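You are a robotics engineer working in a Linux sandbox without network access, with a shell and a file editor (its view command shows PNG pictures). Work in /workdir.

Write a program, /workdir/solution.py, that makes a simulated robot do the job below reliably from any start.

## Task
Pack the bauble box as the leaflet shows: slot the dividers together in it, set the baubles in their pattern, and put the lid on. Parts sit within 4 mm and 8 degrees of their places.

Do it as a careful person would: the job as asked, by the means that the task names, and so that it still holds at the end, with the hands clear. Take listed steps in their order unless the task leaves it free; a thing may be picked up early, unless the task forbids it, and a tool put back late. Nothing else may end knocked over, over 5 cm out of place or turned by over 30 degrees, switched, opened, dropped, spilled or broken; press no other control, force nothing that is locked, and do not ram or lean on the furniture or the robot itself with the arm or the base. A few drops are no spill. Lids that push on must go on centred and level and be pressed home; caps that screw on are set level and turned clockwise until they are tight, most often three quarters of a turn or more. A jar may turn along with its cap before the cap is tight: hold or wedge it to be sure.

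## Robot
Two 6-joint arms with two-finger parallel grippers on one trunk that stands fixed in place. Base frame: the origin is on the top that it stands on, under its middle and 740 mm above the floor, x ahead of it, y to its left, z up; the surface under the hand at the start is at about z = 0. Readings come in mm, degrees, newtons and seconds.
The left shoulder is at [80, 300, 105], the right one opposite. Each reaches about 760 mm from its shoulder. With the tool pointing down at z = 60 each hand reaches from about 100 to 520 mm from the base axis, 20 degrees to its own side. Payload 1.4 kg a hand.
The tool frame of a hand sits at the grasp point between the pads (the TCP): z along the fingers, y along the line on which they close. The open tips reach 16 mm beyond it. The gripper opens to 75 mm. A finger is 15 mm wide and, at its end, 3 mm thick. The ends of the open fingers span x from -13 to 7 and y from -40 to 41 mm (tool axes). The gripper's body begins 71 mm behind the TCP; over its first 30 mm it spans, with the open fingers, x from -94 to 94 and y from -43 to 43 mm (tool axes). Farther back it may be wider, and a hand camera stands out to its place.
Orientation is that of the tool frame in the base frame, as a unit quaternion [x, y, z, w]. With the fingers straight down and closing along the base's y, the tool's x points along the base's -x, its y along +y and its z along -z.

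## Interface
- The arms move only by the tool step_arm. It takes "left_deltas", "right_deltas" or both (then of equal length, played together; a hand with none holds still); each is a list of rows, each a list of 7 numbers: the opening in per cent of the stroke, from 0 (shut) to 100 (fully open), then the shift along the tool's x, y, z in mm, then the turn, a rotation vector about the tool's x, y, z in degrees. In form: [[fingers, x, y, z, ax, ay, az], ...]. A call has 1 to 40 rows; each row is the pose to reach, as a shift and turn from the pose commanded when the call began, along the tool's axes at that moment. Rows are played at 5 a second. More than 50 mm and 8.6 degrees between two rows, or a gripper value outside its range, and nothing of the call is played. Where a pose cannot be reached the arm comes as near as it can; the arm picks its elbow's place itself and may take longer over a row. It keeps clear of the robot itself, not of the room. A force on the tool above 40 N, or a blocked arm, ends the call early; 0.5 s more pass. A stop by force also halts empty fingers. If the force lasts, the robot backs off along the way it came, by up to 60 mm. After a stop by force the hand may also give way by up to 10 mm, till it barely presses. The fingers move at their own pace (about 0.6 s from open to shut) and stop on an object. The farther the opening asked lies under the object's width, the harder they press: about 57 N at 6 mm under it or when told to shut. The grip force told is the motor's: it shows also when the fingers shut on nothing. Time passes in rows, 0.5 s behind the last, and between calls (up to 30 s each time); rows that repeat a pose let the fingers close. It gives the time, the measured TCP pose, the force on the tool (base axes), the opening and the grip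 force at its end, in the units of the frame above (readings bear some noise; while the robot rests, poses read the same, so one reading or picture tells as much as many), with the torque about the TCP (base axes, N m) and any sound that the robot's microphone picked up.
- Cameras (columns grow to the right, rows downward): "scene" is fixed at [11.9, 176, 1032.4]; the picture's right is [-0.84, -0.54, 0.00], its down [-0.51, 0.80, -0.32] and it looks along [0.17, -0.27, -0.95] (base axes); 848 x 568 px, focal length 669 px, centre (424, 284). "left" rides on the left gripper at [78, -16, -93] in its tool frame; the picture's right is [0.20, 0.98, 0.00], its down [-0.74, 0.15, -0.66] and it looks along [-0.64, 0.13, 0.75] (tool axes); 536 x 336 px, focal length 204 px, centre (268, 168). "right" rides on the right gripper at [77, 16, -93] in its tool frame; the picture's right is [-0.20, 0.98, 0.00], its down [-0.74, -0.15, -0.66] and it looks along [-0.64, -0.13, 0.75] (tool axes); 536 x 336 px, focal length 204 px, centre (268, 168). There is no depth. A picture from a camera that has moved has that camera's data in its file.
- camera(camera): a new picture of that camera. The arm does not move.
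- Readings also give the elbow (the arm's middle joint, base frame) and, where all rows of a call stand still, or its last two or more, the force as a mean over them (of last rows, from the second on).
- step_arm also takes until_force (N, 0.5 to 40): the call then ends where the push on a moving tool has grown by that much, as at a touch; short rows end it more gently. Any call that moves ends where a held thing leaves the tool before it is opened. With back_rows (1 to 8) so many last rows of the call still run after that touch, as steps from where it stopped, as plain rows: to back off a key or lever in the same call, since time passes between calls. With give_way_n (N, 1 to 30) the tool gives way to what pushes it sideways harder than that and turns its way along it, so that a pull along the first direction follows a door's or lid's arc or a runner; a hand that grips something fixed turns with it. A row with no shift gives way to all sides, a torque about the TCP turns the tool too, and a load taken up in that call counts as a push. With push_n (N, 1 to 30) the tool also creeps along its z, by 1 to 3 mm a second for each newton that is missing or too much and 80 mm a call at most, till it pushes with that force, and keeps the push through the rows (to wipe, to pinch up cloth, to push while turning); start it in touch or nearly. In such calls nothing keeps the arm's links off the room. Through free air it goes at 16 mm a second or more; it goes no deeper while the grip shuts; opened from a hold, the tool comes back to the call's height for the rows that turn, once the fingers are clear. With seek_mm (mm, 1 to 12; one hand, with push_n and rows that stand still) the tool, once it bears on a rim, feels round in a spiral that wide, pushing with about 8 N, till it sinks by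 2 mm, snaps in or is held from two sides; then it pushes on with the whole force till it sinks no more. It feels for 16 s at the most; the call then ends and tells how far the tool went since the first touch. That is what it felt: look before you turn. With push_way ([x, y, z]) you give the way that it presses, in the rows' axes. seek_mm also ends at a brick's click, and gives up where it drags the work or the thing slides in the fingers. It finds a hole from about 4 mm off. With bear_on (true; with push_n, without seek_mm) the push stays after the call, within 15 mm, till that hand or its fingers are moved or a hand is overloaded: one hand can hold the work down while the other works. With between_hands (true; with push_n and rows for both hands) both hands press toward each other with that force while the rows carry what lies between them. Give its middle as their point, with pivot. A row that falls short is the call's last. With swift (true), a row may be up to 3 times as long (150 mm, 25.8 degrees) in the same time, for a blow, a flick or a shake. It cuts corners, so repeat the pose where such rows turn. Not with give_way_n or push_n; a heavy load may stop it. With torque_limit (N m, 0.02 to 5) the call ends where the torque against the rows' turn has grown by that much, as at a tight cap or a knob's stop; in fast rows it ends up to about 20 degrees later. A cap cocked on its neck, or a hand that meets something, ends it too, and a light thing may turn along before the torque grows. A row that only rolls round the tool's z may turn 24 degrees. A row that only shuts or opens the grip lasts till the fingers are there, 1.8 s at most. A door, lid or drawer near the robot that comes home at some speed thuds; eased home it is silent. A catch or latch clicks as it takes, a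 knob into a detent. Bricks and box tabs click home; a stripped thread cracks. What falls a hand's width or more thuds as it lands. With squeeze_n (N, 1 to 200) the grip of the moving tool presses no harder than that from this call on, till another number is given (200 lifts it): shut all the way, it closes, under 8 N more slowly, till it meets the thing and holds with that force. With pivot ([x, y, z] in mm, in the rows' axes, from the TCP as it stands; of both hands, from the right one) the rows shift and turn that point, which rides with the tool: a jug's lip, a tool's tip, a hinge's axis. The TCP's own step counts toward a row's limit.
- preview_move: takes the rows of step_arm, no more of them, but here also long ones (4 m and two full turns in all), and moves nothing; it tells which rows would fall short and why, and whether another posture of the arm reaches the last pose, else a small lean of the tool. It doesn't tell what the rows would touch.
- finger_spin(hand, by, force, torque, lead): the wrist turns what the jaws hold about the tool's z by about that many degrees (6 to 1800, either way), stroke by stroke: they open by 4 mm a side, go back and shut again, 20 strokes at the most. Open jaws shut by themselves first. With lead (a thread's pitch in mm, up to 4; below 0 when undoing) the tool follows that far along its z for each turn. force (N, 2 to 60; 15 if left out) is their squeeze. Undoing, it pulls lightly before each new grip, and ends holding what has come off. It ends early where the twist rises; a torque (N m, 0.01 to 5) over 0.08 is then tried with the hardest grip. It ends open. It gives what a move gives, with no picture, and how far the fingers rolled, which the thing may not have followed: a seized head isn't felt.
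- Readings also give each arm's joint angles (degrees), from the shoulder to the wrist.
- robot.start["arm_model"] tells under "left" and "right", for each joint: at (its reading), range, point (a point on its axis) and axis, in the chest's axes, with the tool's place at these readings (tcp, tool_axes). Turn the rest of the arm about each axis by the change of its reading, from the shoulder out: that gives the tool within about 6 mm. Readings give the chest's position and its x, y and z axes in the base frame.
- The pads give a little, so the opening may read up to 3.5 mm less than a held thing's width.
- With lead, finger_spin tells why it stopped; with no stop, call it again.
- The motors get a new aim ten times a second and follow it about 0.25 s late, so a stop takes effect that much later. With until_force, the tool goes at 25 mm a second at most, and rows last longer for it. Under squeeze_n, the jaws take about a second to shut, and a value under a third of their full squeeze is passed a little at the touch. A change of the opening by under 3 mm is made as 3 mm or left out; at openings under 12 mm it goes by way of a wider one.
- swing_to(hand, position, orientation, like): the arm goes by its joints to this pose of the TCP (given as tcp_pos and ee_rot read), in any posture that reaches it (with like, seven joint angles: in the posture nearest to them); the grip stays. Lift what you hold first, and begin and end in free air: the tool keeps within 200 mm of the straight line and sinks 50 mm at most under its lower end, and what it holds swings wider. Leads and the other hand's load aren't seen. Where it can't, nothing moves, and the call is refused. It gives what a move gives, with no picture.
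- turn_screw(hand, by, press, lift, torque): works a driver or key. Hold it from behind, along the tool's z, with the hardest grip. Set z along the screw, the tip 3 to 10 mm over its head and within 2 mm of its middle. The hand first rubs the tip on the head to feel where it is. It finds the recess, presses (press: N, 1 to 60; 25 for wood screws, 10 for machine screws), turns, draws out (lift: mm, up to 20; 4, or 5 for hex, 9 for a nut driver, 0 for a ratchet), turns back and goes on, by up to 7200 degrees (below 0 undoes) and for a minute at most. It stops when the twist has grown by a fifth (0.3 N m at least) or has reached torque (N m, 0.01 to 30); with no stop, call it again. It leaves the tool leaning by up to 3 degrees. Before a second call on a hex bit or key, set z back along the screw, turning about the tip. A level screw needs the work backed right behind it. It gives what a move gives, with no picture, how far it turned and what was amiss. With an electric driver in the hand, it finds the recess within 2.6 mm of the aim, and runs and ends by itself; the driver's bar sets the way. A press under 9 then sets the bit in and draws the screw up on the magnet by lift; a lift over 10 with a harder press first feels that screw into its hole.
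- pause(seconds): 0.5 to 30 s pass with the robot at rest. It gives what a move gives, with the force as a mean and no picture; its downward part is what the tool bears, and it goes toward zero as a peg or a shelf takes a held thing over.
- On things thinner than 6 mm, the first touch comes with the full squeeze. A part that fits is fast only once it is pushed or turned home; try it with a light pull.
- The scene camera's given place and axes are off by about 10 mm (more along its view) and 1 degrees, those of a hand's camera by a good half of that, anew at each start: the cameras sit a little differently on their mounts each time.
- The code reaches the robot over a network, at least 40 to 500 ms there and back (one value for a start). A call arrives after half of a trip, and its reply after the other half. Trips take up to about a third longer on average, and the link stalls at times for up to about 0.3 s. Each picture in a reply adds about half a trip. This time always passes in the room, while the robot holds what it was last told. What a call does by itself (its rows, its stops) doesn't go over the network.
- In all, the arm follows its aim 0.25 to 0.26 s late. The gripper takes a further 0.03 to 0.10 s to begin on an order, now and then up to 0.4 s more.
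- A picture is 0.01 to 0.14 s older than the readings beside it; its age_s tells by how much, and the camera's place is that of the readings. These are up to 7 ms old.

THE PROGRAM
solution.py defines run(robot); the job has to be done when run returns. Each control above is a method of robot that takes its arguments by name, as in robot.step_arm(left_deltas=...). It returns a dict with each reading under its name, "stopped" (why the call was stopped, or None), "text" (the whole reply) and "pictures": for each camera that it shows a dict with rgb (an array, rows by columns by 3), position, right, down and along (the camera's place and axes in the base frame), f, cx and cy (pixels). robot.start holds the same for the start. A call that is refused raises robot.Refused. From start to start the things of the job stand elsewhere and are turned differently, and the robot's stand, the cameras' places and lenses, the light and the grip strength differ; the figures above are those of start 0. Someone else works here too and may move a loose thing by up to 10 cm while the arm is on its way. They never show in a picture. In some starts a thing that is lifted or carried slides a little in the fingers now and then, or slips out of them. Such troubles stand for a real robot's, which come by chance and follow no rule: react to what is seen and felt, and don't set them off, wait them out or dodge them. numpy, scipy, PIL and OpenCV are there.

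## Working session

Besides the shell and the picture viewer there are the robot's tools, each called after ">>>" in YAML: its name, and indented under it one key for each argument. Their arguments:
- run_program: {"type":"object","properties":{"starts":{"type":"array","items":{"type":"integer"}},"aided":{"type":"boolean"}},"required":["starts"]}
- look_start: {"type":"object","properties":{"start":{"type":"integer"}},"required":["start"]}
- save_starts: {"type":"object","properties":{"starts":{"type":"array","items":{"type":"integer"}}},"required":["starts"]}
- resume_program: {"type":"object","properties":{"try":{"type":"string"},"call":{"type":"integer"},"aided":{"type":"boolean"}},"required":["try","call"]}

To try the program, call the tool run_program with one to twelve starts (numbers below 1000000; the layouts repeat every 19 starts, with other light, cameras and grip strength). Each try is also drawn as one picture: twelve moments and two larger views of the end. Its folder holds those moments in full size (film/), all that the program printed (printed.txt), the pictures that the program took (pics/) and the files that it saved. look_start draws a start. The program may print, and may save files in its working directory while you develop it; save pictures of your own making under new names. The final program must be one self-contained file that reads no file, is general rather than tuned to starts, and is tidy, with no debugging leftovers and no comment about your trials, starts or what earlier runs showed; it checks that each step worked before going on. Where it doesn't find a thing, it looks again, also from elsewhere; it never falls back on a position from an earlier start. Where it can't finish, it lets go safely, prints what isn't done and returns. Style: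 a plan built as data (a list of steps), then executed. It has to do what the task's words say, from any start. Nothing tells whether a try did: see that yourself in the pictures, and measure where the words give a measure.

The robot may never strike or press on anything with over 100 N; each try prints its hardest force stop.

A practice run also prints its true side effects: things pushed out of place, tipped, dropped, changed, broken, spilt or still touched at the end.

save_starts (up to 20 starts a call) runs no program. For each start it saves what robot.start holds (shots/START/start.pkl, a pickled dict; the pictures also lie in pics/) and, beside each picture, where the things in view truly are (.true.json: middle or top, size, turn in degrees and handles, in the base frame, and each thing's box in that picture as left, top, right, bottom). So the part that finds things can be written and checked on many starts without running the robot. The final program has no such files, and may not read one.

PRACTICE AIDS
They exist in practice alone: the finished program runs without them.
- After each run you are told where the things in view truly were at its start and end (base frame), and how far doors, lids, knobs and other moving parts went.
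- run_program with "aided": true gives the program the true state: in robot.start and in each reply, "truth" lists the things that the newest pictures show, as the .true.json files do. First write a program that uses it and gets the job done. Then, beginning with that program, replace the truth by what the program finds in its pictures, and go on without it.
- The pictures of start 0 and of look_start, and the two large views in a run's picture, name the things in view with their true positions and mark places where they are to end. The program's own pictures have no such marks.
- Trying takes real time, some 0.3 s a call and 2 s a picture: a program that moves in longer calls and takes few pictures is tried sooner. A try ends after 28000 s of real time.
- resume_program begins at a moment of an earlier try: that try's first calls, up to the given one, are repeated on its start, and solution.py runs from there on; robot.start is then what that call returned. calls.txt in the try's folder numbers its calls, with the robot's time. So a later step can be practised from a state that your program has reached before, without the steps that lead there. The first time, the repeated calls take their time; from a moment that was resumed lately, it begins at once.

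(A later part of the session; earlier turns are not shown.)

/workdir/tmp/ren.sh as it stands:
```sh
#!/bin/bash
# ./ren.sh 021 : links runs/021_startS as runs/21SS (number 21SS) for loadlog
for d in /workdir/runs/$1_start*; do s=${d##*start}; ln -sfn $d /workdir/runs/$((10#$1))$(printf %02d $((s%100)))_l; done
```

>>> run_program:
  starts: [68,1082,1096,1031,1011,1047,1022,1028,1051,1018,1026,1037]
  aided: true

```text
start 68: the program ran to its end; ended at 1019 s after 645 calls; force stops 0; side effects: none; picture: runs/035_start68/film.png
truly, at the start (base frame, mm): bauble box middle [261.0, 35.0, 27.0], turned 75.0 degrees; red divider middle [402.0, 289.0, 26.0], turned -100.0 degrees; red divider middle [449.0, 280.0, 26.0], turned -100.0 degrees; green divider middle [412.0, -220.0, 26.0], turned -90.0 degrees; green divider middle [460.0, -220.0, 26.0], turned -90.0 degrees; silver bauble middle [142.0, -327.0, 21.0], turned -100.0 degrees; gold bauble middle [230.0, -156.0, 33.0], turned -90.0 degrees; gold bauble middle [156.0, -201.0, 21.0], turned -38.0 degrees; gold bauble middle [354.0, -284.0, 33.0], turned -90.0 degrees; gold bauble middle [292.0, -156.0, 33.0], turned -90.0 degrees; red bauble middle [449.0, -61.0, 17.0], turned -162.0 degrees; red bauble middle [292.0, -284.0, 33.0], turned -90.0 degrees; red bauble middle [394.0, -387.0, 17.0], turned -127.0 degrees; window lid middle [288.0, 366.0, 37.0], turned 113.0 degrees; parts board middle [331.0, 301.0, 8.0], turned -100.0 degrees; parts board middle [340.0, -220.0, 8.0], turned -90.0 degrees
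truly, at the end (base frame, mm): bauble box middle [262.0, 35.0, 27.0], turned 75.0 degrees; red divider middle [284.0, 30.0, 24.0], turned 75.0 degrees; red divider middle [240.0, 42.0, 24.0], turned 75.0 degrees; green divider middle [255.0, 14.0, 24.0], turned -15.0 degrees; green divider middle [268.0, 58.0, 24.0], turned -15.0 degrees; silver bauble middle [262.0, 35.0, 25.0], turned -56.0 degrees; gold bauble middle [216.0, 48.0, 25.0], turned -67.0 degrees; gold bauble middle [249.0, -10.0, 25.0], turned -4.0 degrees; gold bauble middle [306.0, 22.0, 25.0], turned -36.0 degrees; gold bauble middle [274.0, 81.0, 25.0], turned -56.0 degrees; red bauble middle [203.0, 2.0, 25.0], turned -46.0 degrees; red bauble middle [228.0, 94.0, 25.0], turned -58.0 degrees; red bauble middle [294.0, -22.0, 25.0], turned -44.0 degrees; red bauble middle [319.0, 69.0, 25.0], turned -35.0 degrees; window lid middle [262.0, 36.0, 58.0], turned 75.0 degrees; parts board middle [333.0, 301.0, 8.0], turned -100.0 degrees
silver bauble in the middle: the fingers don't get down to the silver bauble
red bauble in the first corner: the red bauble doesn't lie as it did
pink lid on the box: the box doesn't keep still under the hand
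pink lid on the box: the box doesn't keep still under the hand
pink lid on the box: the box doesn't keep still under the hand
The box is packed.
end t 1018.6 pics 201

start 1082: the program ran to its end; ended at 717 s after 480 calls; force stops 0; side effects: none; picture: runs/035_start1082/film.png
truly, at the start (base frame, mm): bauble box middle [321.0, 178.0, 27.0], turned -162.0 degrees; red divider middle [366.0, 408.0, 26.0], turned -88.0 degrees; red divider middle [414.0, 410.0, 26.0], turned -88.0 degrees; green divider middle [362.0, -70.0, 26.0], turned -90.0 degrees; green divider middle [410.0, -70.0, 26.0], turned -90.0 degrees; silver bauble middle [180.0, -134.0, 33.0], turned -90.0 degrees; gold bauble middle [124.0, -29.0, 21.0], turned -19.0 degrees; gold bauble middle [97.0, -102.0, 21.0], turned -11.0 degrees; gold bauble middle [304.0, -134.0, 33.0], turned -90.0 degrees; gold bauble middle [239.0, -68.0, 33.0], turned 141.0 degrees; red bauble middle [297.0, -228.0, 17.0], turned -54.0 degrees; red bauble middle [304.0, -6.0, 33.0], turned -90.0 degrees; red bauble middle [242.0, -134.0, 33.0], turned -90.0 degrees; red bauble middle [304.0, -70.0, 33.0], turned -90.0 degrees; window lid middle [253.0, 371.0, 37.0], turned -174.0 degrees; parts board middle [294.0, 406.0, 8.0], turned -88.0 degrees
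truly, at the end (base frame, mm): bauble box middle [320.0, 179.0, 27.0], turned -162.0 degrees; red divider middle [327.0, 157.0, 24.0], turned -162.0 degrees; red divider middle [313.0, 201.0, 24.0], turned -162.0 degrees; green divider middle [297.0, 172.0, 24.0], turned -72.0 degrees; green divider middle [342.0, 186.0, 24.0], turned -72.0 degrees; silver bauble middle [320.0, 178.0, 25.0], turned -42.0 degrees; gold bauble middle [305.0, 224.0, 25.0], turned 37.0 degrees; gold bauble middle [336.0, 133.0, 25.0], turned 55.0 degrees; gold bauble middle [274.0, 164.0, 25.0], turned -93.0 degrees; gold bauble middle [364.0, 192.0, 25.0], turned 88.0 degrees; red bauble middle [379.0, 147.0, 25.0], turned -152.0 degrees; red bauble middle [349.0, 239.0, 25.0], turned -52.0 degrees; red bauble middle [290.0, 119.0, 25.0], turned -83.0 degrees; red bauble middle [260.0, 209.0, 25.0], turned -63.0 degrees; window lid middle [320.0, 179.0, 58.0], turned 108.0 degrees; parts board middle [294.0, 406.0, 8.0], turned -88.0 degrees
The box is packed.
end t 717.1 pics 118

start 1096: the program ran to its end; ended at 735 s after 455 calls; force stops 0; side effects: none; picture: runs/035_start1096/film.png
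truly, at the start (base frame, mm): bauble box middle [341.0, 234.0, 27.0], turned 111.0 degrees; red divider middle [429.0, 470.0, 26.0], turned -87.0 degrees; red divider middle [477.0, 473.0, 26.0], turned -87.0 degrees; green divider middle [421.0, -59.0, 26.0], turned -89.0 degrees; green divider middle [469.0, -58.0, 26.0], turned -89.0 degrees; silver bauble middle [172.0, -94.0, 21.0], turned -64.0 degrees; gold bauble middle [162.0, -29.0, 21.0], turned -62.0 degrees; gold bauble middle [239.0, -61.0, 33.0], turned -89.0 degrees; gold bauble middle [363.0, -123.0, 33.0], turned -89.0 degrees; gold bauble middle [300.0, 4.0, 33.0], turned -89.0 degrees; red bauble middle [301.0, -60.0, 33.0], turned -89.0 degrees; red bauble middle [362.0, 5.0, 33.0], turned -89.0 degrees; red bauble middle [301.0, -124.0, 33.0], turned -89.0 degrees; red bauble middle [363.0, -59.0, 33.0], turned -89.0 degrees; window lid middle [269.0, 558.0, 33.0], turned -75.0 degrees; parts board middle [357.0, 466.0, 8.0], turned -87.0 degrees
truly, at the end (base frame, mm): bauble box middle [341.0, 235.0, 27.0], turned 112.0 degrees; red divider middle [362.0, 244.0, 24.0], turned 112.0 degrees; red divider middle [320.0, 228.0, 24.0], turned 111.0 degrees; green divider middle [350.0, 215.0, 24.0], turned 20.0 degrees; green divider middle [333.0, 258.0, 24.0], turned 22.0 degrees; silver bauble middle [342.0, 236.0, 25.0], turned -11.0 degrees; gold bauble middle [298.0, 219.0, 25.0], turned 6.0 degrees; gold bauble middle [358.0, 192.0, 25.0], turned -49.0 degrees; gold bauble middle [380.0, 253.0, 25.0], turned -56.0 degrees; gold bauble middle [324.0, 280.0, 25.0], turned -39.0 degrees; red bauble middle [315.0, 175.0, 25.0], turned -49.0 degrees; red bauble middle [280.0, 263.0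, 25.0], turned -56.0 degrees; red bauble middle [366.0, 296.0, 25.0], turned -28.0 degrees; red bauble middle [403.0, 209.0, 25.0], turned -60.0 degrees; window lid middle [342.0, 235.0, 58.0], turned -159.0 degrees; parts board middle [358.0, 466.0, 8.0], turned -87.0 degrees
gold bauble at the fourth side: the gold bauble at the fourth side doesn't sit right
The box is packed.
end t 735.0 pics 106

start 1031: the program ran to its end; ended at 736 s after 465 calls; force stops 0; side effects: none; picture: runs/035_start1031/film.png
truly, at the start (base frame, mm): bauble box middle [352.0, 47.0, 27.0], turned 83.0 degrees; red divider middle [416.0, 294.0, 26.0], turned -91.0 degrees; red divider middle [464.0, 293.0, 26.0], turned -91.0 degrees; green divider middle [412.0, -220.0, 26.0], turned -90.0 degrees; green divider middle [460.0, -220.0, 26.0], turned -90.0 degrees; silver bauble middle [135.0, -336.0, 17.0], turned -61.0 degrees; gold bauble middle [164.0, -188.0, 21.0], turned 59.0 degrees; gold bauble middle [230.0, -220.0, 33.0], turned -90.0 degrees; gold bauble middle [354.0, -284.0, 33.0], turned -90.0 degrees; gold bauble middle [292.0, -156.0, 33.0], turned -90.0 degrees; red bauble middle [292.0, -220.0, 33.0], turned -90.0 degrees; red bauble middle [354.0, -156.0, 33.0], turned -90.0 degrees; red bauble middle [292.0, -284.0, 33.0], turned -90.0 degrees; red bauble middle [354.0, -220.0, 33.0], turned -90.0 degrees; window lid middle [267.0, 263.0, 37.0], turned 86.0 degrees; parts board middle [344.0, 296.0, 8.0], turned -91.0 degrees
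truly, at the end (base frame, mm): bauble box middle [352.0, 47.0, 27.0], turned 83.0 degrees; red divider middle [375.0, 44.0, 24.0], turned 83.0 degrees; red divider middle [329.0, 50.0, 24.0], turned -97.0 degrees; green divider middle [349.0, 24.0, 24.0], turned 172.0 degrees; green divider middle [355.0, 69.0, 24.0], turned 172.0 degrees; silver bauble middle [351.0, 47.0, 25.0], turned 86.0 degrees; gold bauble middle [304.0, 54.0, 25.0], turned 92.0 degrees; gold bauble middle [348.0, 0.0, 25.0], turned -79.0 degrees; gold bauble middle [398.0, 41.0, 25.0], turned -49.0 degrees; gold bauble middle [357.0, 94.0, 25.0], turned -69.0 degrees; red bauble middle [298.0, 5.0, 25.0], turned -57.0 degrees; red bauble middle [310.0, 100.0, 25.0], turned -48.0 degrees; red bauble middle [404.0, 88.0, 25.0], turned -48.0 degrees; red bauble middle [392.0, -5.0, 25.0], turned -56.0 degrees; window lid middle [351.0, 47.0, 58.0], turned 83.0 degrees; parts board middle [344.0, 296.0, 8.0], turned -91.0 degrees
The box is packed.
end t 736.4 pics 113

start 1011: the program ran to its end; ended at 725 s after 415 calls; force stops 0; side effects: none; picture: runs/035_start1011/film.png
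truly, at the start (base frame, mm): bauble box middle [340.0, 195.0, 27.0], turned -63.0 degrees; red divider middle [430.0, 467.0, 26.0], turned -89.0 degrees; red divider middle [478.0, 467.0, 26.0], turned -89.0 degrees; green divider middle [421.0, -56.0, 26.0], turned -90.0 degrees; green divider middle [469.0, -56.0, 26.0], turned -90.0 degrees; silver bauble middle [144.0, 10.0, 21.0], turned 8.0 degrees; gold bauble middle [167.0, -87.0, 21.0], turned 53.0 degrees; gold bauble middle [167.0, 71.0, 21.0], turned -47.0 degrees; gold bauble middle [363.0, -121.0, 33.0], turned -90.0 degrees; gold bauble middle [301.0, 7.0, 33.0], turned -90.0 degrees; red bauble middle [423.0, 108.0, 17.0], turned 90.0 degrees; red bauble middle [363.0, 7.0, 33.0], turned -90.0 degrees; red bauble middle [301.0, -121.0, 33.0], turned -90.0 degrees; red bauble middle [363.0, -57.0, 33.0], turned -90.0 degrees; window lid middle [274.0, 470.0, 37.0], turned -176.0 degrees; parts board middle [358.0, 466.0, 8.0], turned -89.0 degrees
truly, at the end (base frame, mm): bauble box middle [336.0, 194.0, 27.0], turned -64.0 degrees; red divider middle [356.0, 204.0, 24.0], turned 116.0 degrees; red divider middle [315.0, 184.0, 24.0], turned 116.0 degrees; green divider middle [345.0, 174.0, 24.0], turned 26.0 degrees; green divider middle [326.0, 215.0, 24.0], turned 26.0 degrees; silver bauble middle [336.0, 194.0, 25.0], turned 55.0 degrees; gold bauble middle [377.0, 215.0, 25.0], turned 110.0 degrees; gold bauble middle [315.0, 237.0, 25.0], turned -2.0 degrees; gold bauble middle [356.0, 151.0, 25.0], turned -70.0 degrees; gold bauble middle [294.0, 174.0, 25.0], turned -69.0 degrees; red bauble middle [272.0, 216.0, 25.0], turned 123.0 degrees; red bauble middle [314.0, 132.0, 25.0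], turned -84.0 degrees; red bauble middle [357.0, 256.0, 25.0], turned -34.0 degrees; red bauble middle [397.0, 173.0, 25.0], turned -67.0 degrees; window lid middle [336.0, 194.0, 58.0], turned 116.0 degrees; parts board middle [358.0, 466.0, 8.0], turned -89.0 degrees
The box is packed.
end t 724.9 pics 106

start 1047: the program ran to its end; ended at 738 s after 415 calls; force stops 0; side effects: none; picture: runs/035_start1047/film.png
truly, at the start (base frame, mm): bauble box middle [325.0, 198.0, 27.0], turned -97.0 degrees; red divider middle [415.0, 497.0, 26.0], turned -91.0 degrees; red divider middle [463.0, 496.0, 26.0], turned -91.0 degrees; green divider middle [418.0, -50.0, 26.0], turned -87.0 degrees; green divider middle [466.0, -47.0, 26.0], turned -87.0 degrees; silver bauble middle [155.0, -77.0, 21.0], turned -117.0 degrees; gold bauble middle [142.0, 0.0, 21.0], turned -52.0 degrees; gold bauble middle [154.0, 93.0, 21.0], turned -5.0 degrees; gold bauble middle [364.0, -117.0, 33.0], turned -87.0 degrees; gold bauble middle [294.0, 7.0, 33.0], turned -87.0 degrees; red bauble middle [298.0, -57.0, 33.0], turned -87.0 degrees; red bauble middle [433.0, 104.0, 17.0], turned -90.0 degrees; red bauble middle [302.0, -121.0, 33.0], turned -87.0 degrees; red bauble middle [360.0, -53.0, 33.0], turned -87.0 degrees; window lid middle [276.0, 543.0, 37.0], turned 51.0 degrees; box leaflet middle [613.0, 208.0, 133.0], turned -89.0 degrees
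truly, at the end (base frame, mm): bauble box middle [324.0, 199.0, 27.0], turned -97.0 degrees; red divider middle [347.0, 197.0, 24.0], turned -97.0 degrees; red divider middle [301.0, 202.0, 24.0], turned -97.0 degrees; green divider middle [321.0, 176.0, 24.0], turned -7.0 degrees; green divider middle [327.0, 222.0, 24.0], turned -7.0 degrees; silver bauble middle [325.0, 199.0, 25.0], turned -64.0 degrees; gold bauble middle [320.0, 154.0, 25.0], turned -8.0 degrees; gold bauble middle [330.0, 246.0, 25.0], turned 37.0 degrees; gold bauble middle [371.0, 193.0, 25.0], turned -55.0 degrees; gold bauble middle [278.0, 204.0, 25.0], turned -64.0 degrees; red bauble middle [271.0, 157.0, 25.0], turned -70.0 degrees; red bauble middle [282.0, 252.0, 25.0], turned 84.0 degrees; red bauble middle [377.0, 240.0, 25.0], turned -33.0 degrees; red bauble middle [366.0, 147.0, 25.0], turned -66.0 degrees; window lid middle [325.0, 200.0, 58.0], turned -7.0 degrees; parts board middle [343.0, 498.0, 8.0], turned -91.0 degrees
red bauble in the second corner: the red bauble in the second corner doesn't sit right
The box is packed.
end t 737.5 pics 109

start 1022: the program ran to its end; ended at 1049 s after 674 calls; force stops 0; side effects: none; picture: runs/035_start1022/film.png
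truly, at the start (base frame, mm): bauble box middle [369.0, 133.0, 27.0], turned -171.0 degrees; red divider middle [405.0, 382.0, 26.0], turned -76.0 degrees; red divider middle [452.0, 394.0, 26.0], turned -76.0 degrees; green divider middle [422.0, -117.0, 26.0], turned -92.0 degrees; green divider middle [470.0, -119.0, 26.0], turned -92.0 degrees; silver bauble middle [148.0, -163.0, 21.0], turned -68.0 degrees; gold bauble middle [243.0, -45.0, 33.0], turned -92.0 degrees; gold bauble middle [187.0, -31.0, 21.0], turned -132.0 degrees; gold bauble middle [362.0, -178.0, 33.0], turned -92.0 degrees; gold bauble middle [305.0, -48.0, 33.0], turned -92.0 degrees; red bauble middle [302.0, -112.0, 33.0], turned -92.0 degrees; red bauble middle [367.0, -50.0, 33.0], turned -92.0 degrees; red bauble middle [329.0, -269.0, 17.0], turned 57.0 degrees; red bauble middle [399.0, -274.0, 17.0], turned -20.0 degrees; window lid middle [265.0, 344.0, 37.0], turned 33.0 degrees; parts board middle [335.0, 366.0, 8.0], turned -76.0 degrees
truly, at the end (base frame, mm): bauble box middle [368.0, 132.0, 27.0], turned -171.0 degrees; red divider middle [371.0, 109.0, 24.0], turned 9.0 degrees; red divider middle [364.0, 155.0, 24.0], turned 9.0 degrees; green divider middle [344.0, 129.0, 24.0], turned -81.0 degrees; green divider middle [390.0, 135.0, 24.0], turned -81.0 degrees; silver bauble middle [368.0, 133.0, 25.0], turned 11.0 degrees; gold bauble middle [360.0, 179.0, 25.0], turned -55.0 degrees; gold bauble middle [321.0, 126.0, 25.0], turned -82.0 degrees; gold bauble middle [374.0, 87.0, 25.0], turned -84.0 degrees; gold bauble middle [412.0, 140.0, 25.0], turned -64.0 degrees; red bauble middle [314.0, 172.0, 25.0], turned -55.0 degrees; red bauble middle [405.0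, 186.0, 25.0], turned -54.0 degrees; red bauble middle [421.0, 92.0, 25.0], turned -132.0 degrees; red bauble middle [328.0, 78.0, 25.0], turned -153.0 degrees; window lid middle [368.0, 131.0, 58.0], turned 9.0 degrees; parts board middle [335.0, 366.0, 8.0], turned -76.0 degrees
red bauble in the third corner: no hand can take the red bauble to its place
red bauble in the fourth corner: no hand can take the red bauble to its place
The box is packed.
end t 1048.8 pics 162

start 1028: the program ran to its end; ended at 677 s after 431 calls; force stops 0; side effects: none; picture: runs/035_start1028/film.png
truly, at the start (base frame, mm): bauble box middle [325.0, 198.0, 27.0], turned -97.0 degrees; red divider middle [415.0, 497.0, 26.0], turned -91.0 degrees; red divider middle [463.0, 496.0, 26.0], turned -91.0 degrees; green divider middle [418.0, -50.0, 26.0], turned -87.0 degrees; green divider middle [466.0, -47.0, 26.0], turned -87.0 degrees; silver bauble middle [155.0, -77.0, 21.0], turned -117.0 degrees; gold bauble middle [142.0, 0.0, 21.0], turned -52.0 degrees; gold bauble middle [154.0, 93.0, 21.0], turned -5.0 degrees; gold bauble middle [364.0, -117.0, 33.0], turned -87.0 degrees; gold bauble middle [294.0, 7.0, 33.0], turned -87.0 degrees; red bauble middle [298.0, -57.0, 33.0], turned -87.0 degrees; red bauble middle [433.0, 104.0, 17.0], turned -90.0 degrees; red bauble middle [302.0, -121.0, 33.0], turned -87.0 degrees; red bauble middle [360.0, -53.0, 33.0], turned -87.0 degrees; window lid middle [276.0, 543.0, 37.0], turned 51.0 degrees; box leaflet middle [613.0, 208.0, 133.0], turned -89.0 degrees
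truly, at the end (base frame, mm): bauble box middle [324.0, 198.0, 27.0], turned -97.0 degrees; red divider middle [347.0, 195.0, 24.0], turned -97.0 degrees; red divider middle [301.0, 200.0, 24.0], turned -97.0 degrees; green divider middle [322.0, 175.0, 24.0], turned -7.0 degrees; green divider middle [327.0, 220.0, 24.0], turned -7.0 degrees; silver bauble middle [326.0, 198.0, 25.0], turned -63.0 degrees; gold bauble middle [319.0, 152.0, 25.0], turned -8.0 degrees; gold bauble middle [330.0, 245.0, 25.0], turned 49.0 degrees; gold bauble middle [370.0, 193.0, 25.0], turned -56.0 degrees; gold bauble middle [278.0, 204.0, 25.0], turned -66.0 degrees; red bauble middle [270.0, 158.0, 25.0], turned -65.0 degrees; red bauble middle [283.0, 251.0, 25.0], turned 77.0 degrees; red bauble middle [376.0, 239.0, 25.0], turned -33.0 degrees; red bauble middle [364.0, 146.0, 25.0], turned -64.0 degrees; window lid middle [325.0, 199.0, 58.0], turned -7.0 degrees; parts board middle [343.0, 498.0, 8.0], turned -91.0 degrees
The box is packed.
end t 676.5 pics 110

start 1051: the program ran to its end; ended at 701 s after 439 calls; force stops 0; side effects: none; picture: runs/035_start1051/film.png
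truly, at the start (base frame, mm): bauble box middle [308.0, 183.0, 27.0], turned 79.0 degrees; red divider middle [423.0, 467.0, 26.0], turned -86.0 degrees; red divider middle [470.0, 470.0, 26.0], turned -86.0 degrees; green divider middle [412.0, -20.0, 26.0], turned -90.0 degrees; green divider middle [460.0, -20.0, 26.0], turned -90.0 degrees; silver bauble middle [142.0, -9.0, 21.0], turned -45.0 degrees; gold bauble middle [147.0, -98.0, 21.0], turned -6.0 degrees; gold bauble middle [153.0, 56.0, 21.0], turned -10.0 degrees; gold bauble middle [292.0, 44.0, 33.0], turned -90.0 degrees; red bauble middle [292.0, -20.0, 33.0], turned -90.0 degrees; red bauble middle [354.0, 44.0, 33.0], turned -90.0 degrees; red bauble middle [292.0, -84.0, 33.0], turned -90.0 degrees; red bauble middle [354.0, -20.0, 33.0], turned -90.0 degrees; window lid middle [309.0, 369.0, 37.0], turned -83.0 degrees; parts board middle [351.0, 461.0, 8.0], turned -86.0 degrees; box leaflet middle [615.0, 220.0, 133.0], turned -90.0 degrees
truly, at the end (base frame, mm): bauble box middle [306.0, 184.0, 27.0], turned 80.0 degrees; red divider middle [329.0, 180.0, 24.0], turned -100.0 degrees; red divider middle [284.0, 188.0, 24.0], turned -100.0 degrees; green divider middle [302.0, 161.0, 24.0], turned -10.0 degrees; green divider middle [311.0, 207.0, 24.0], turned -11.0 degrees; silver bauble middle [307.0, 184.0, 25.0], turned 6.0 degrees; gold bauble middle [298.0, 138.0, 25.0], turned 45.0 degrees; gold bauble middle [260.0, 192.0, 25.0], turned 28.0 degrees; gold bauble middle [352.0, 177.0, 25.0], turned 12.0 degrees; gold bauble middle [314.0, 231.0, 25.0], turned -60.0 degrees; red bauble middle [250.0, 146.0, 25.0], turned -81.0 degrees; red bauble middle [268.0, 239.0,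 25.0], turned -69.0 degrees; red bauble middle [360.0, 222.0, 25.0], turned -41.0 degrees; red bauble middle [343.0, 130.0, 25.0], turned -79.0 degrees; window lid middle [306.0, 184.0, 58.0], turned -100.0 degrees; parts board middle [351.0, 461.0, 8.0], turned -86.0 degrees
The box is packed.
end t 701.3 pics 113

start 1018: the program ran to its end; ended at 951 s after 498 calls; force stops 0; side effects: none; picture: runs/035_start1018/film.png
truly, at the start (base frame, mm): bauble box middle [261.0, 35.0, 27.0], turned 75.0 degrees; red divider middle [402.0, 289.0, 26.0], turned -100.0 degrees; red divider middle [449.0, 280.0, 26.0], turned -100.0 degrees; green divider middle [412.0, -220.0, 26.0], turned -90.0 degrees; green divider middle [460.0, -220.0, 26.0], turned -90.0 degrees; silver bauble middle [142.0, -327.0, 21.0], turned -100.0 degrees; gold bauble middle [230.0, -156.0, 33.0], turned -90.0 degrees; gold bauble middle [156.0, -201.0, 21.0], turned -38.0 degrees; gold bauble middle [354.0, -284.0, 33.0], turned -90.0 degrees; gold bauble middle [292.0, -156.0, 33.0], turned -90.0 degrees; red bauble middle [292.0, -220.0, 33.0], turned -90.0 degrees; red bauble middle [449.0, -61.0, 17.0], turned -162.0 degrees; red bauble middle [292.0, -284.0, 33.0], turned -90.0 degrees; red bauble middle [394.0, -387.0, 17.0], turned -127.0 degrees; window lid middle [288.0, 366.0, 37.0], turned 113.0 degrees; parts board middle [331.0, 301.0, 8.0], turned -100.0 degrees
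truly, at the end (base frame, mm): bauble box middle [262.0, 35.0, 27.0], turned 75.0 degrees; red divider middle [284.0, 30.0, 24.0], turned 75.0 degrees; red divider middle [240.0, 41.0, 24.0], turned 75.0 degrees; green divider middle [255.0, 13.0, 24.0], turned -15.0 degrees; green divider middle [268.0, 58.0, 24.0], turned -15.0 degrees; silver bauble middle [261.0, 35.0, 25.0], turned -65.0 degrees; gold bauble middle [216.0, 47.0, 25.0], turned -67.0 degrees; gold bauble middle [250.0, -11.0, 25.0], turned -2.0 degrees; gold bauble middle [306.0, 22.0, 25.0], turned -35.0 degrees; gold bauble middle [274.0, 81.0, 25.0], turned -56.0 degrees; red bauble middle [204.0, 2.0, 25.0], turned -46.0 degrees; red bauble middle [230.0, 94.0, 25.0], turned -26.0 degrees; red bauble middle [294.0, -23.0, 25.0], turned -35.0 degrees; red bauble middle [319.0, 69.0, 25.0], turned -33.0 degrees; window lid middle [262.0, 35.0, 58.0], turned 75.0 degrees; parts board middle [331.0, 301.0, 8.0], turned -100.0 degrees
silver bauble in the middle: the fingers don't get down to the silver bauble
The box is packed.
end t 950.7 pics 128

start 1026: the program ran to its end; ended at 546 s after 386 calls; force stops 0; side effects: none; picture: runs/035_start1026/film.png
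truly, at the start (base frame, mm): bauble box middle [242.0, -104.0, 27.0], turned 54.0 degrees; red divider middle [421.0, 176.0, 26.0], turned -87.0 degrees; red divider middle [469.0, 178.0, 26.0], turned -87.0 degrees; green divider middle [419.0, -330.0, 26.0], turned -91.0 degrees; green divider middle [467.0, -331.0, 26.0], turned -91.0 degrees; silver bauble middle [171.0, -332.0, 21.0], turned 88.0 degrees; gold bauble middle [131.0, -252.0, 21.0], turned -92.0 degrees; gold bauble middle [182.0, -399.0, 21.0], turned -113.0 degrees; gold bauble middle [360.0, -393.0, 33.0], turned -91.0 degrees; gold bauble middle [301.0, -264.0, 33.0], turned -91.0 degrees; red bauble middle [299.0, -328.0, 33.0], turned -91.0 degrees; red bauble middle [363.0, -265.0, 33.0], turned -91.0 degrees; red bauble middle [298.0, -392.0, 33.0], turned -91.0 degrees; red bauble middle [361.0, -329.0, 33.0], turned -91.0 degrees; window lid middle [267.0, 188.0, 37.0], turned -67.0 degrees; parts board middle [347.0, -329.0, 8.0], turned -91.0 degrees
truly, at the end (base frame, mm): bauble box middle [240.0, -103.0, 27.0], turned 54.0 degrees; red divider middle [259.0, -116.0, 24.0], turned -126.0 degrees; red divider middle [222.0, -89.0, 24.0], turned -126.0 degrees; green divider middle [226.0, -121.0, 24.0], turned -36.0 degrees; green divider middle [254.0, -85.0, 24.0], turned -36.0 degrees; silver bauble middle [241.0, -102.0, 25.0], turned 174.0 degrees; gold bauble middle [202.0, -75.0, 25.0], turned -97.0 degrees; gold bauble middle [212.0, -141.0, 25.0], turned -19.0 degrees; gold bauble middle [277.0, -130.0, 25.0], turned -37.0 degrees; gold bauble middle [268.0, -66.0, 25.0], turned -56.0 degrees; red bauble middle [175.0, -113.0, 25.0], turned -30.0 degrees; red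 bauble middle [231.0, -37.0, 25.0], turned -47.0 degrees; red bauble middle [305.0, -94.0, 25.0], turned -27.0 degrees; red bauble middle [249.0, -169.0, 25.0], turned -57.0 degrees; window lid middle [240.0, -103.0, 58.0], turned -126.0 degrees; parts board middle [347.0, -329.0, 8.0], turned -91.0 degrees
The box is packed.
end t 545.6 pics 97

start 1037: the program ran to its end; ended at 767 s after 463 calls; force stops 0; side effects: none; picture: runs/035_start1037/film.png
truly, at the start (base frame, mm): bauble box middle [261.0, 35.0, 27.0], turned 75.0 degrees; red divider middle [402.0, 289.0, 26.0], turned -100.0 degrees; red divider middle [449.0, 280.0, 26.0], turned -100.0 degrees; green divider middle [412.0, -220.0, 26.0], turned -90.0 degrees; green divider middle [460.0, -220.0, 26.0], turned -90.0 degrees; silver bauble middle [142.0, -327.0, 21.0], turned -100.0 degrees; gold bauble middle [230.0, -156.0, 33.0], turned -90.0 degrees; gold bauble middle [354.0, -284.0, 33.0], turned -90.0 degrees; red bauble middle [292.0, -220.0, 33.0], turned -90.0 degrees; red bauble middle [449.0, -61.0, 17.0], turned -162.0 degrees; red bauble middle [292.0, -284.0, 33.0], turned -90.0 degrees; red bauble middle [394.0, -387.0, 17.0], turned -127.0 degrees; window lid middle [288.0, 366.0, 37.0], turned 113.0 degrees; parts board middle [331.0, 301.0, 8.0], turned -100.0 degrees; parts board middle [340.0, -220.0, 8.0], turned -90.0 degrees; box leaflet middle [606.0, 11.0, 133.0], turned -89.0 degrees
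truly, at the end (base frame, mm): bauble box middle [260.0, 36.0, 27.0], turned 75.0 degrees; red divider middle [283.0, 30.0, 24.0], turned 75.0 degrees; red divider middle [238.0, 42.0, 24.0], turned 75.0 degrees; green divider middle [254.0, 14.0, 24.0], turned -13.0 degrees; green divider middle [266.0, 58.0, 24.0], turned -15.0 degrees; silver bauble middle [261.0, 36.0, 25.0], turned -4.0 degrees; gold bauble middle [215.0, 48.0, 25.0], turned -65.0 degrees; gold bauble middle [249.0, -9.0, 25.0], turned -3.0 degrees; gold bauble middle [305.0, 25.0, 25.0], turned -34.0 degrees; gold bauble middle [273.0, 82.0, 25.0], turned -56.0 degrees; red bauble middle [203.0, 2.0, 25.0], turned -44.0 degrees; red bauble middle [229.0, 94.0, 25.0], turned -57.0 degrees; red bauble middle [293.0, -24.0, 25.0], turned -15.0 degrees; red bauble middle [394.0, -387.0, 17.0], turned -127.0 degrees; window lid middle [289.0, 366.0, 37.0], turned 113.0 degrees; parts board middle [331.0, 301.0, 8.0], turned -100.0 degrees
red bauble in the first corner: the red bauble doesn't lie as it did
red bauble in the third corner: the red bauble in the third corner doesn't sit right
red bauble in the third corner: no hand can reach the red bauble
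red bauble in the third corner: no hand can reach the red bauble
red bauble in the third corner: no hand can reach the red bauble
red bauble in the third corner: no hand can reach the red bauble
red bauble in the third corner: no hand can reach the red bauble
red bauble in the third corner: no hand can reach the red bauble
red bauble in the third corner: no hand can reach the red bauble
Not done: red bauble in the third corner; red bauble in the fourth corner; pink lid on the box
end t 767.0 pics 108
```

```bash
cd /workdir; tmp/ren.sh 035; ls -d runs/35*; grep -n "STEP red bauble in the second corner" -A50 runs/035_start1037/dev.txt | cut -c1-200
```

```text
runs/3511_l
runs/3518_l
runs/3522_l
runs/3526_l
runs/3528_l
runs/3531_l
runs/3537_l
runs/3547_l
runs/3551_l
runs/3568_l
runs/3582_l
runs/3596_l
199: 606.6 #379 p88 STEP red bauble in the second corner None
200- 609.5 #381 p89     refit True [ 291.4 -285.    30.2] | est-true [-0.6 -1.   0.2] tilt 0/0 raw 1 ev 2.82 1.00 1.00 0.95
201- 609.5 #381 p89   inspect the red bauble True [ 291.4 -285.    30.2] | est-true [-0.6 -1.   0.2] tilt 0/0
202- 612.7 #383 p90     refit True [ 293.2 -285.    30. ] | est-true [ 1.2 -1.   0. ] tilt 0/0 raw 1 ev 5.25 1.00 0.98 0.84
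203- 616.3 #385 p90      down [ 0.3  0.6 -1. ]
204- 619.0 #389 p91     held open 7.4 [ 7.  -0.1 35.2] | est-true [-0.9 -0.5  0.4] tilt 0/2 
205- 621.3 #390 p91   pick None right the red bauble cost 0 rel 15 open 7.4 [  4.7 -16.2 118.7  63.4  91.1   4.2]
206- 624.2 #392 p92     held open 7.4 [ 6.5 -0.2 35.1] | est-true [ 0.2 -1.3 -0.1] tilt 1/0 
207- 624.2 #392 p92   over True [52.  13.4 90.3 60.8 88.2 -3.4]
208- 629.7 #396 p92      down [-0.2 -0.8  0.1]
209- 639.9 #404 p95   sits False 34 ev 3.9 SLOT| est-true [-4.8 -2.6 -1. ] tilt 0/18
210- 639.9 #404 p95 STEP red bauble in the third corner EXC
211- 639.9 #404 p95 PRINT red bauble in the third corner: the red bauble in the third corner doesn't sit right
212- 645.1 #405 p95   recover None
213- 648.6 #407 p96     refit True [296.8 -19.2  22.4] | est-true [-0.5  0.4 -0.7] tilt 19/18 raw 19 ev 3.14 1.00 0.80 0.83
214- 648.6 #407 p96   inspect the red bauble True [296.8 -19.2  22.4] | est-true [-0.5  0.4 -0.7] tilt 19/18
215- 657.1 #410 p97     refit False [296.8 -19.2  22.4] | est-true [-0.5  0.4 -0.7] tilt 19/18 raw 19 ev 3.14 0.42 0.64 0.49
216- 662.1 #414 p97       line come_down z 55 miss [ 1.2 -4.4  4.5] [ 0.4 -1.1 -0. ] F [-0.2, -0.4, 4.3]
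217- 663.8 #416 p97      down [ 1.4 -4.3  4.4]
218- 667.7 #418 p97   roll_back None
219- 671.1 #420 p98     refit True [296.5 -16.3  22. ] | est-true [ 0.1  1.6 -0.2] tilt 22/20 raw 22 ev 3.41 0.92 0.89 0.85
220- 671.1 #420 p98   inspect the red bauble True [296.5 -16.3  22. ] | est-true [ 0.1  1.6 -0.2] tilt 22/20
221- 675.5 #422 p99     refit False [296.5 -16.3  22. ] | est-true [ 0.1  1.6 -0.2] tilt 22/20 raw 22 ev 3.41 0.37 0.50 0.46
222- 680.4 #426 p99       line come_down z 54 miss [ 2.7 -2.   5.4] [-0.3 -0.8 -0.1] F [-0.3, 1.1, 4.5]
223- 682.1 #428 p99      down [ 2.9 -4.5  4.7]
224- 686.0 #430 p99   roll_back None
225- 688.8 #432 p100     refit True [297.9 -16.8  22.2] | est-true [ 0.8  1.1 -0. ] tilt 25/24 raw 25 ev 3.71 0.73 1.00 0.82
226- 688.8 #432 p100   inspect the red bauble True [297.9 -16.8  22.2] | est-true [ 0.8  1.1 -0. ] tilt 25/24
227- 692.6 #434 p101     refit False [297.9 -16.8  22.2] | est-true [ 0.8  1.1 -0. ] tilt 25/24 raw 25 ev 3.71 0.38 0.57 0.46
228- 695.8 #436 p101       line come_down z 54 miss [ 0.8 -3.7  4.7] [ 0.3 -0.7 -0. ] F [0.2, 0.6, 4.4]
229- 697.5 #438 p101      down [ 1.  -3.6  4.5]
230- 701.5 #440 p101   roll_back None
231- 705.0 #442 p102     refit True [297.9 -16.8  22.2] | est-true [ 4.2  6.1 -0. ] tilt 25/0 raw 25 ev 2.32 0.70 0.36 0.80
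232- 705.0 #442 p102   inspect the red bauble True [297.9 -16.8  22.2] | est-true [ 4.2  6.1 -0. ] tilt 25/0
233- 705.0 #442 p102   roll_back EXC
234- 705.0 #442 p102 STEP red bauble in the third corner EXC
235- 705.0 #442 p102 PRINT red bauble in the third corner: no hand can reach the red bauble
236- 713.7 #445 p102   recover None
237- 717.4 #447 p103     refit True [297.9 -16.8  22.2] | est-true [ 4.4  6.1 -0. ] tilt 23/0 raw 23 ev 5.34 0.82 0.24 0.85
238- 717.4 #447 p103   inspect the red bauble True [297.9 -16.8  22.2] | est-true [ 4.4  6.1 -0. ] tilt 23/0
239- 717.4 #447 p103   roll_back EXC
240- 717.4 #447 p103 STEP red bauble in the third corner EXC
241- 717.4 #447 p103 PRINT red bauble in the third corner: no hand can reach the red bauble
242- 722.2 #448 p103   recover None
243- 726.4 #450 p104     refit True [297.9 -16.8  22.2] | est-true [4.3 6.1 0. ] tilt 23/0 raw 23 ev 8.14 0.80 0.19 0.85
244- 726.4 #450 p104   inspect the red bauble True [297.9 -16.8  22.2] | est-true [4.3 6.1 0. ] tilt 23/0
245- 726.4 #450 p104   roll_back EXC
246- 726.4 #450 p104 STEP red bauble in the third corner EXC
247- 726.4 #450 p104 PRINT red bauble in the third corner: no hand can reach the red bauble
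248- 731.5 #451 p104   recover None
249- 735.4 #453 p105     refit True [297.9 -16.8  22.2] | est-true [4.4 6.1 0. ] tilt 23/0 raw 23 ev 11.31 0.82 0.16 0.85
```

```bash
cd /workdir && grep -n "inspect the pink lid" -A46 runs/035_start68/dev.txt | cut -c1-200 | head -75; sed -n '/^class Lid/,$p' src/things.py
```

```text
267: 758.7 #466 p125   inspect the pink lid True [288.8 363.3  16.1] | est-true [-1.1 -1.5  0.1] tilt 1/0 dyaw -0.3
268- 762.6 #468 p126     refit True [290.1 365.3  15.8] | est-true [ 0.3  0.6 -0.2] tilt 1/0 dyaw -0.6 
269- 767.1 #470 p126      down [-0.5  0.2 -0.7]
270- 769.3 #473 p127     held open 22.8 [ 0.6  1.4 38. ] | est-true [ 0.9  0.8 -0.6] tilt 1/0 dyaw -0.4 
271- 772.3 #474 p127   pick None left the pink lid cost 2 rel 5 open 22.8 [-15.9  -1.9 103.   75.5  89.8  -2.3]
272- 775.2 #476 p128     held open 22.8 [ 0.6  1.5 37.9] | est-true [1.9 1.4 1.3] tilt 1/0 dyaw -0.1 
273- 775.2 #476 p128     box not seen
274- 779.0 #478 p129     box not seen
275- 783.3 #482 p131     box [263.6  44.5  -0.8] yaw 74.6 tilt 0.1 lanes 1.5 ([262.0, 36.0, 27.0], 75.0)
276- 787.3 #484 p132     held open 22.8 [ 0.5  1.4 37.9] | est-true [1.9 1.5 1. ] tilt 0/0 dyaw -0.5 
277- 787.3 #484 p132     box not seen
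278- 790.9 #486 p133     box not seen
279- 795.5 #490 p135     box not seen
280- 802.5 #496 p138     held open 22.8 [ 0.6  1.4 37.9] | est-true [1.4 1.2 1.1] tilt 0/1 dyaw 0.2 
281- 802.5 #496 p138     box not seen
282- 806.2 #498 p139     box not seen
283- 810.5 #502 p141     box [263.7  45.5  -0.8] yaw 74.6 tilt 0.1 lanes 1.5 ([262.0, 36.0, 27.0], 75.0)
284- 814.5 #504 p142     held open 22.8 [ 0.5  1.4 37.9] | est-true [1.4 1.4 1.1] tilt 0/0 dyaw -0.3 
285- 816.0 #506 p143     held open 22.8 [ 0.5  1.5 37.9] | est-true [1.5 1.  0.7] tilt 0/0 dyaw -0.5 
286- 816.0 #506 p143     box not seen
287- 819.8 #508 p144     box not seen
288- 824.2 #512 p146     box [264.   46.2  -0.8] yaw 74.6 tilt 0.1 lanes 1.5 ([262.0, 36.0, 27.0], 75.0)
289- 824.2 #512 p146   over True [ 25.2  -0.8 107.8  73.   70.   92.6]
290- 824.2 #512 p146 STEP pink lid on the box EXC
291- 824.2 #512 p146 PRINT pink lid on the box: the box doesn't keep still under the hand
292- 825.3 #513 p146   recover None
293- 829.0 #515 p147     held open 22.8 [ 0.4  1.3 37.9] | est-true [1.2 1.4 1. ] tilt 0/0 dyaw 0.4 
294- 830.4 #517 p148     held open 22.8 [ 0.5  1.4 37.9] | est-true [1.4 1.  0.6] tilt 0/0 dyaw 0.3 
295- 830.4 #517 p148     box not seen
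296- 834.0 #519 p149     box not seen
297- 838.1 #523 p151     box [263.6  45.7  -0.9] yaw 74.6 tilt 0.1 lanes 1.5 ([262.0, 36.0, 27.0], 75.0)
298- 842.2 #525 p152     held open 22.8 [ 0.4  1.4 37.9] | est-true [1.7 1.5 0.7] tilt 0/0 dyaw 0.4 
299- 842.2 #525 p152     box not seen
300- 846.4 #527 p153     box not seen
301- 851.1 #531 p155     box [263.6  45.6  -0.8] yaw 74.5 tilt 0.1 lanes 1.5 ([262.0, 36.0, 27.0], 75.0)
302- 855.1 #533 p156     held open 22.8 [ 0.4  1.4 38. ] | est-true [1.3 1.  1.3] tilt 0/0 dyaw -0.4 
303- 856.5 #535 p157     held open 22.8 [ 0.4  1.4 38. ] | est-true [1.6 1.1 1. ] tilt 0/0 dyaw -0.4 
304- 856.5 #535 p157     box not seen
305- 860.3 #537 p158     box not seen
306- 864.6 #541 p160     box [263.7  45.4  -0.9] yaw 74.6 tilt 0.1 lanes 1.5 ([262.0, 36.0, 27.0], 75.0)
307- 864.6 #541 p160   over True [ 25.3  -0.8 107.8  72.8  70.   92.6]
308- 864.6 #541 p160 STEP pink lid on the box EXC
309- 864.6 #541 p160 PRINT pink lid on the box: the box doesn't keep still under the hand
310- 865.8 #542 p160   recover None
311- 869.4 #544 p161     held open 22.8 [ 0.3  1.3 38. ] | est-true [1.3 1.3 0.5] tilt 0/0 dyaw -0.4 
312- 869.4 #544 p161     box not seen
313- 873.4 #546 p162     box not seen
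--
345: 957.4 #604 p188   inspect the pink lid True [287.2 362.6  16.1] | est-true [-1.7 -2.1  0.1] tilt 1/0 dyaw -0.5
346- 961.3 #606 p189     refit True [289.1 365.   15.7] | est-true [ 0.3  0.2 -0.3] tilt 1/0 dyaw -0.6 
347- 965.7 #608 p189      down [-0.3  0.2  0.3]
348- 967.9 #611 p190     held open 22.8 [ 1.4  1.6 38.5] | est-true [ 1.6  1.2 -0.5] tilt 1/0 dyaw -0.5 
349- 970.9 #612 p190   pick None left the pink lid cost 2 rel 5 open 22.8 [-16.2  -2.4 103.3  75.4  89.4  -2.6]
350- 973.7 #614 p191     held open 22.8 [ 1.4  1.6 38.3] | est-true [1.5 1.4 0.8] tilt 0/0 dyaw -0.0 
351- 973.7 #614 p191     box not seen
352- 977.5 #616 p192     box not seen
353- 981.9 #620 p194     box [263.4  44.7  -0.8] yaw 74.6 tilt 0.1 lanes 1.5 ([262.0, 36.0, 27.0], 75.0)
354- 985.9 #622 p195     held open 22.8 [ 1.3  1.6 38.4] | est-true [1.  1.3 0.9] tilt 0/0 dyaw 0.3 
355- 987.4 #624 p196     held open 22.8 [ 1.4  1.5 38.4] | est-true [1.  1.7 0.4] tilt 0/0 dyaw 0.2 
356- 987.4 #624 p196     box not seen
357- 991.3 #626 p197     box not seen
358- 995.7 #630 p199     box [263.3  44.3  -0.9] yaw 74.7 tilt 0.1 lanes 1.5 ([262.0, 36.0, 27.0], 75.0)
359- 999.7 #632 p200     held open 22.8 [ 1.3  1.6 38.4] | est-true [1.2 1.4 0.9] tilt 0/0 dyaw -0.4 
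360- 999.7 #632 p200   over True [49.8 16.4 82.1 77.7 91.2 24.6]
361-1009.8 #640 p200       press [261.1  35.9  73.2] after [261.1  35.3  75.9]
362-1009.8 #640 p200   slide_home True
363-1015.3 #644 p201     refit True [260.2  36.1  37.9] | est-true [-1.7  0.2  0.9] tilt 0/0 dyaw -0.5 
364-1015.3 #644 p201   sits True [260.2  36.1  37.9] SLOT| est-true [ 0. -1.  0.] tilt 0/0 dyaw 0.0
365-1015.3 #644 p201 STEP pink lid on the box None
366-1018.6 #645 p201 PRINT The box is packed.
class Lid(Thing):
    NAME, JAWS, DISTANCES = "lid", Jaws(44.0, 36.0, 40, 18.0, 27.0), (220, 260, 310)
    SAME, HEADROOM = frame(rz([0.0, 90.0, 180.0, 270.0])), 38.0
    COVER = np.array([[x, y, 10, 10] for x in np.linspace(-67, 67, 5) for y in np.linspace(-67, 67, 5)], float)
    CORNERS = np.vstack([[KNOB_HEIGHT * UP + KNOB * grid(*[(-1, 1)] * 3).T],
                         apply(SAME, grid((LID_WINDOW, LID_HALF), (-LID_HALF, LID_HALF), (0, LID_TOP)).T),
                         apply(SAME, grid((0, LID_HALF), (-RIBBON, RIBBON), (LID_TOP - 2, LID_TOP)).T)])
    SPOTS = apply(SAME, [[68, y, LID_TOP] for y in (-50, -25, 25, 50)]).reshape(-1, 3)

    @classmethod
    def find(cls, world, view, colour):
        fit = find_lid(view)
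        return [] if fit is None else [cls(colour, fit.place, np.linalg.norm(fit.pose[:3, 3]) / 200)]

    @staticmethod
    def solids(pose):
        return [block(pose, (LID_HALF, LID_HALF), LID_TOP), ball(apply(pose, KNOB_HEIGHT * UP), KNOB)]

    def refit(self, world, view):
        fit = fit_lid(view, self.pose, (4, 4, 6, 10, 10, 6))
        if fit is not None:
            self.pose = fit.place
        return fit is not None

    @staticmethod
    def holds():
        """Holds by the knob, and their costs."""
        heading, pitch = grid(range(0, 90, 10), range(0, 41, 5))
        turn = hand_turn(heading, pitch)
        return frame(turn, KNOB_HEIGHT * UP - turn @ [0.0, 0.0, 8.0]), pitch / 6

    def in_hand(self, view, guess):
        fit = fit_lid(view, view.tool @ guess, (6, 6, 6, 5, 5, 5))
        return guess if fit is None else inverse(view.tool) @ fit.place

    @staticmethod
    def set_in(arm, put):
        return slide_home(arm, put, 22.0, (10.0,), 22.0, 4.0)

    def sits(self, world, place):
        """Whether it lies level, as deep as it goes."""
        self.pose, earlier = world.box @ place, []
        for _ in range(3):
            view = world.look_at(apply(self.pose, LID_TOP * UP), self.DISTANCES, earlier=earlier)
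            earlier.append(view.sight)
            if self.refit(world, view):
                corners = apply(self.pose @ self.SAME, [LID_HALF, LID_HALF, 0.0])[:, 2] - place[2, 3]
                return np.abs(corners).max() < 3.5
        return False
```

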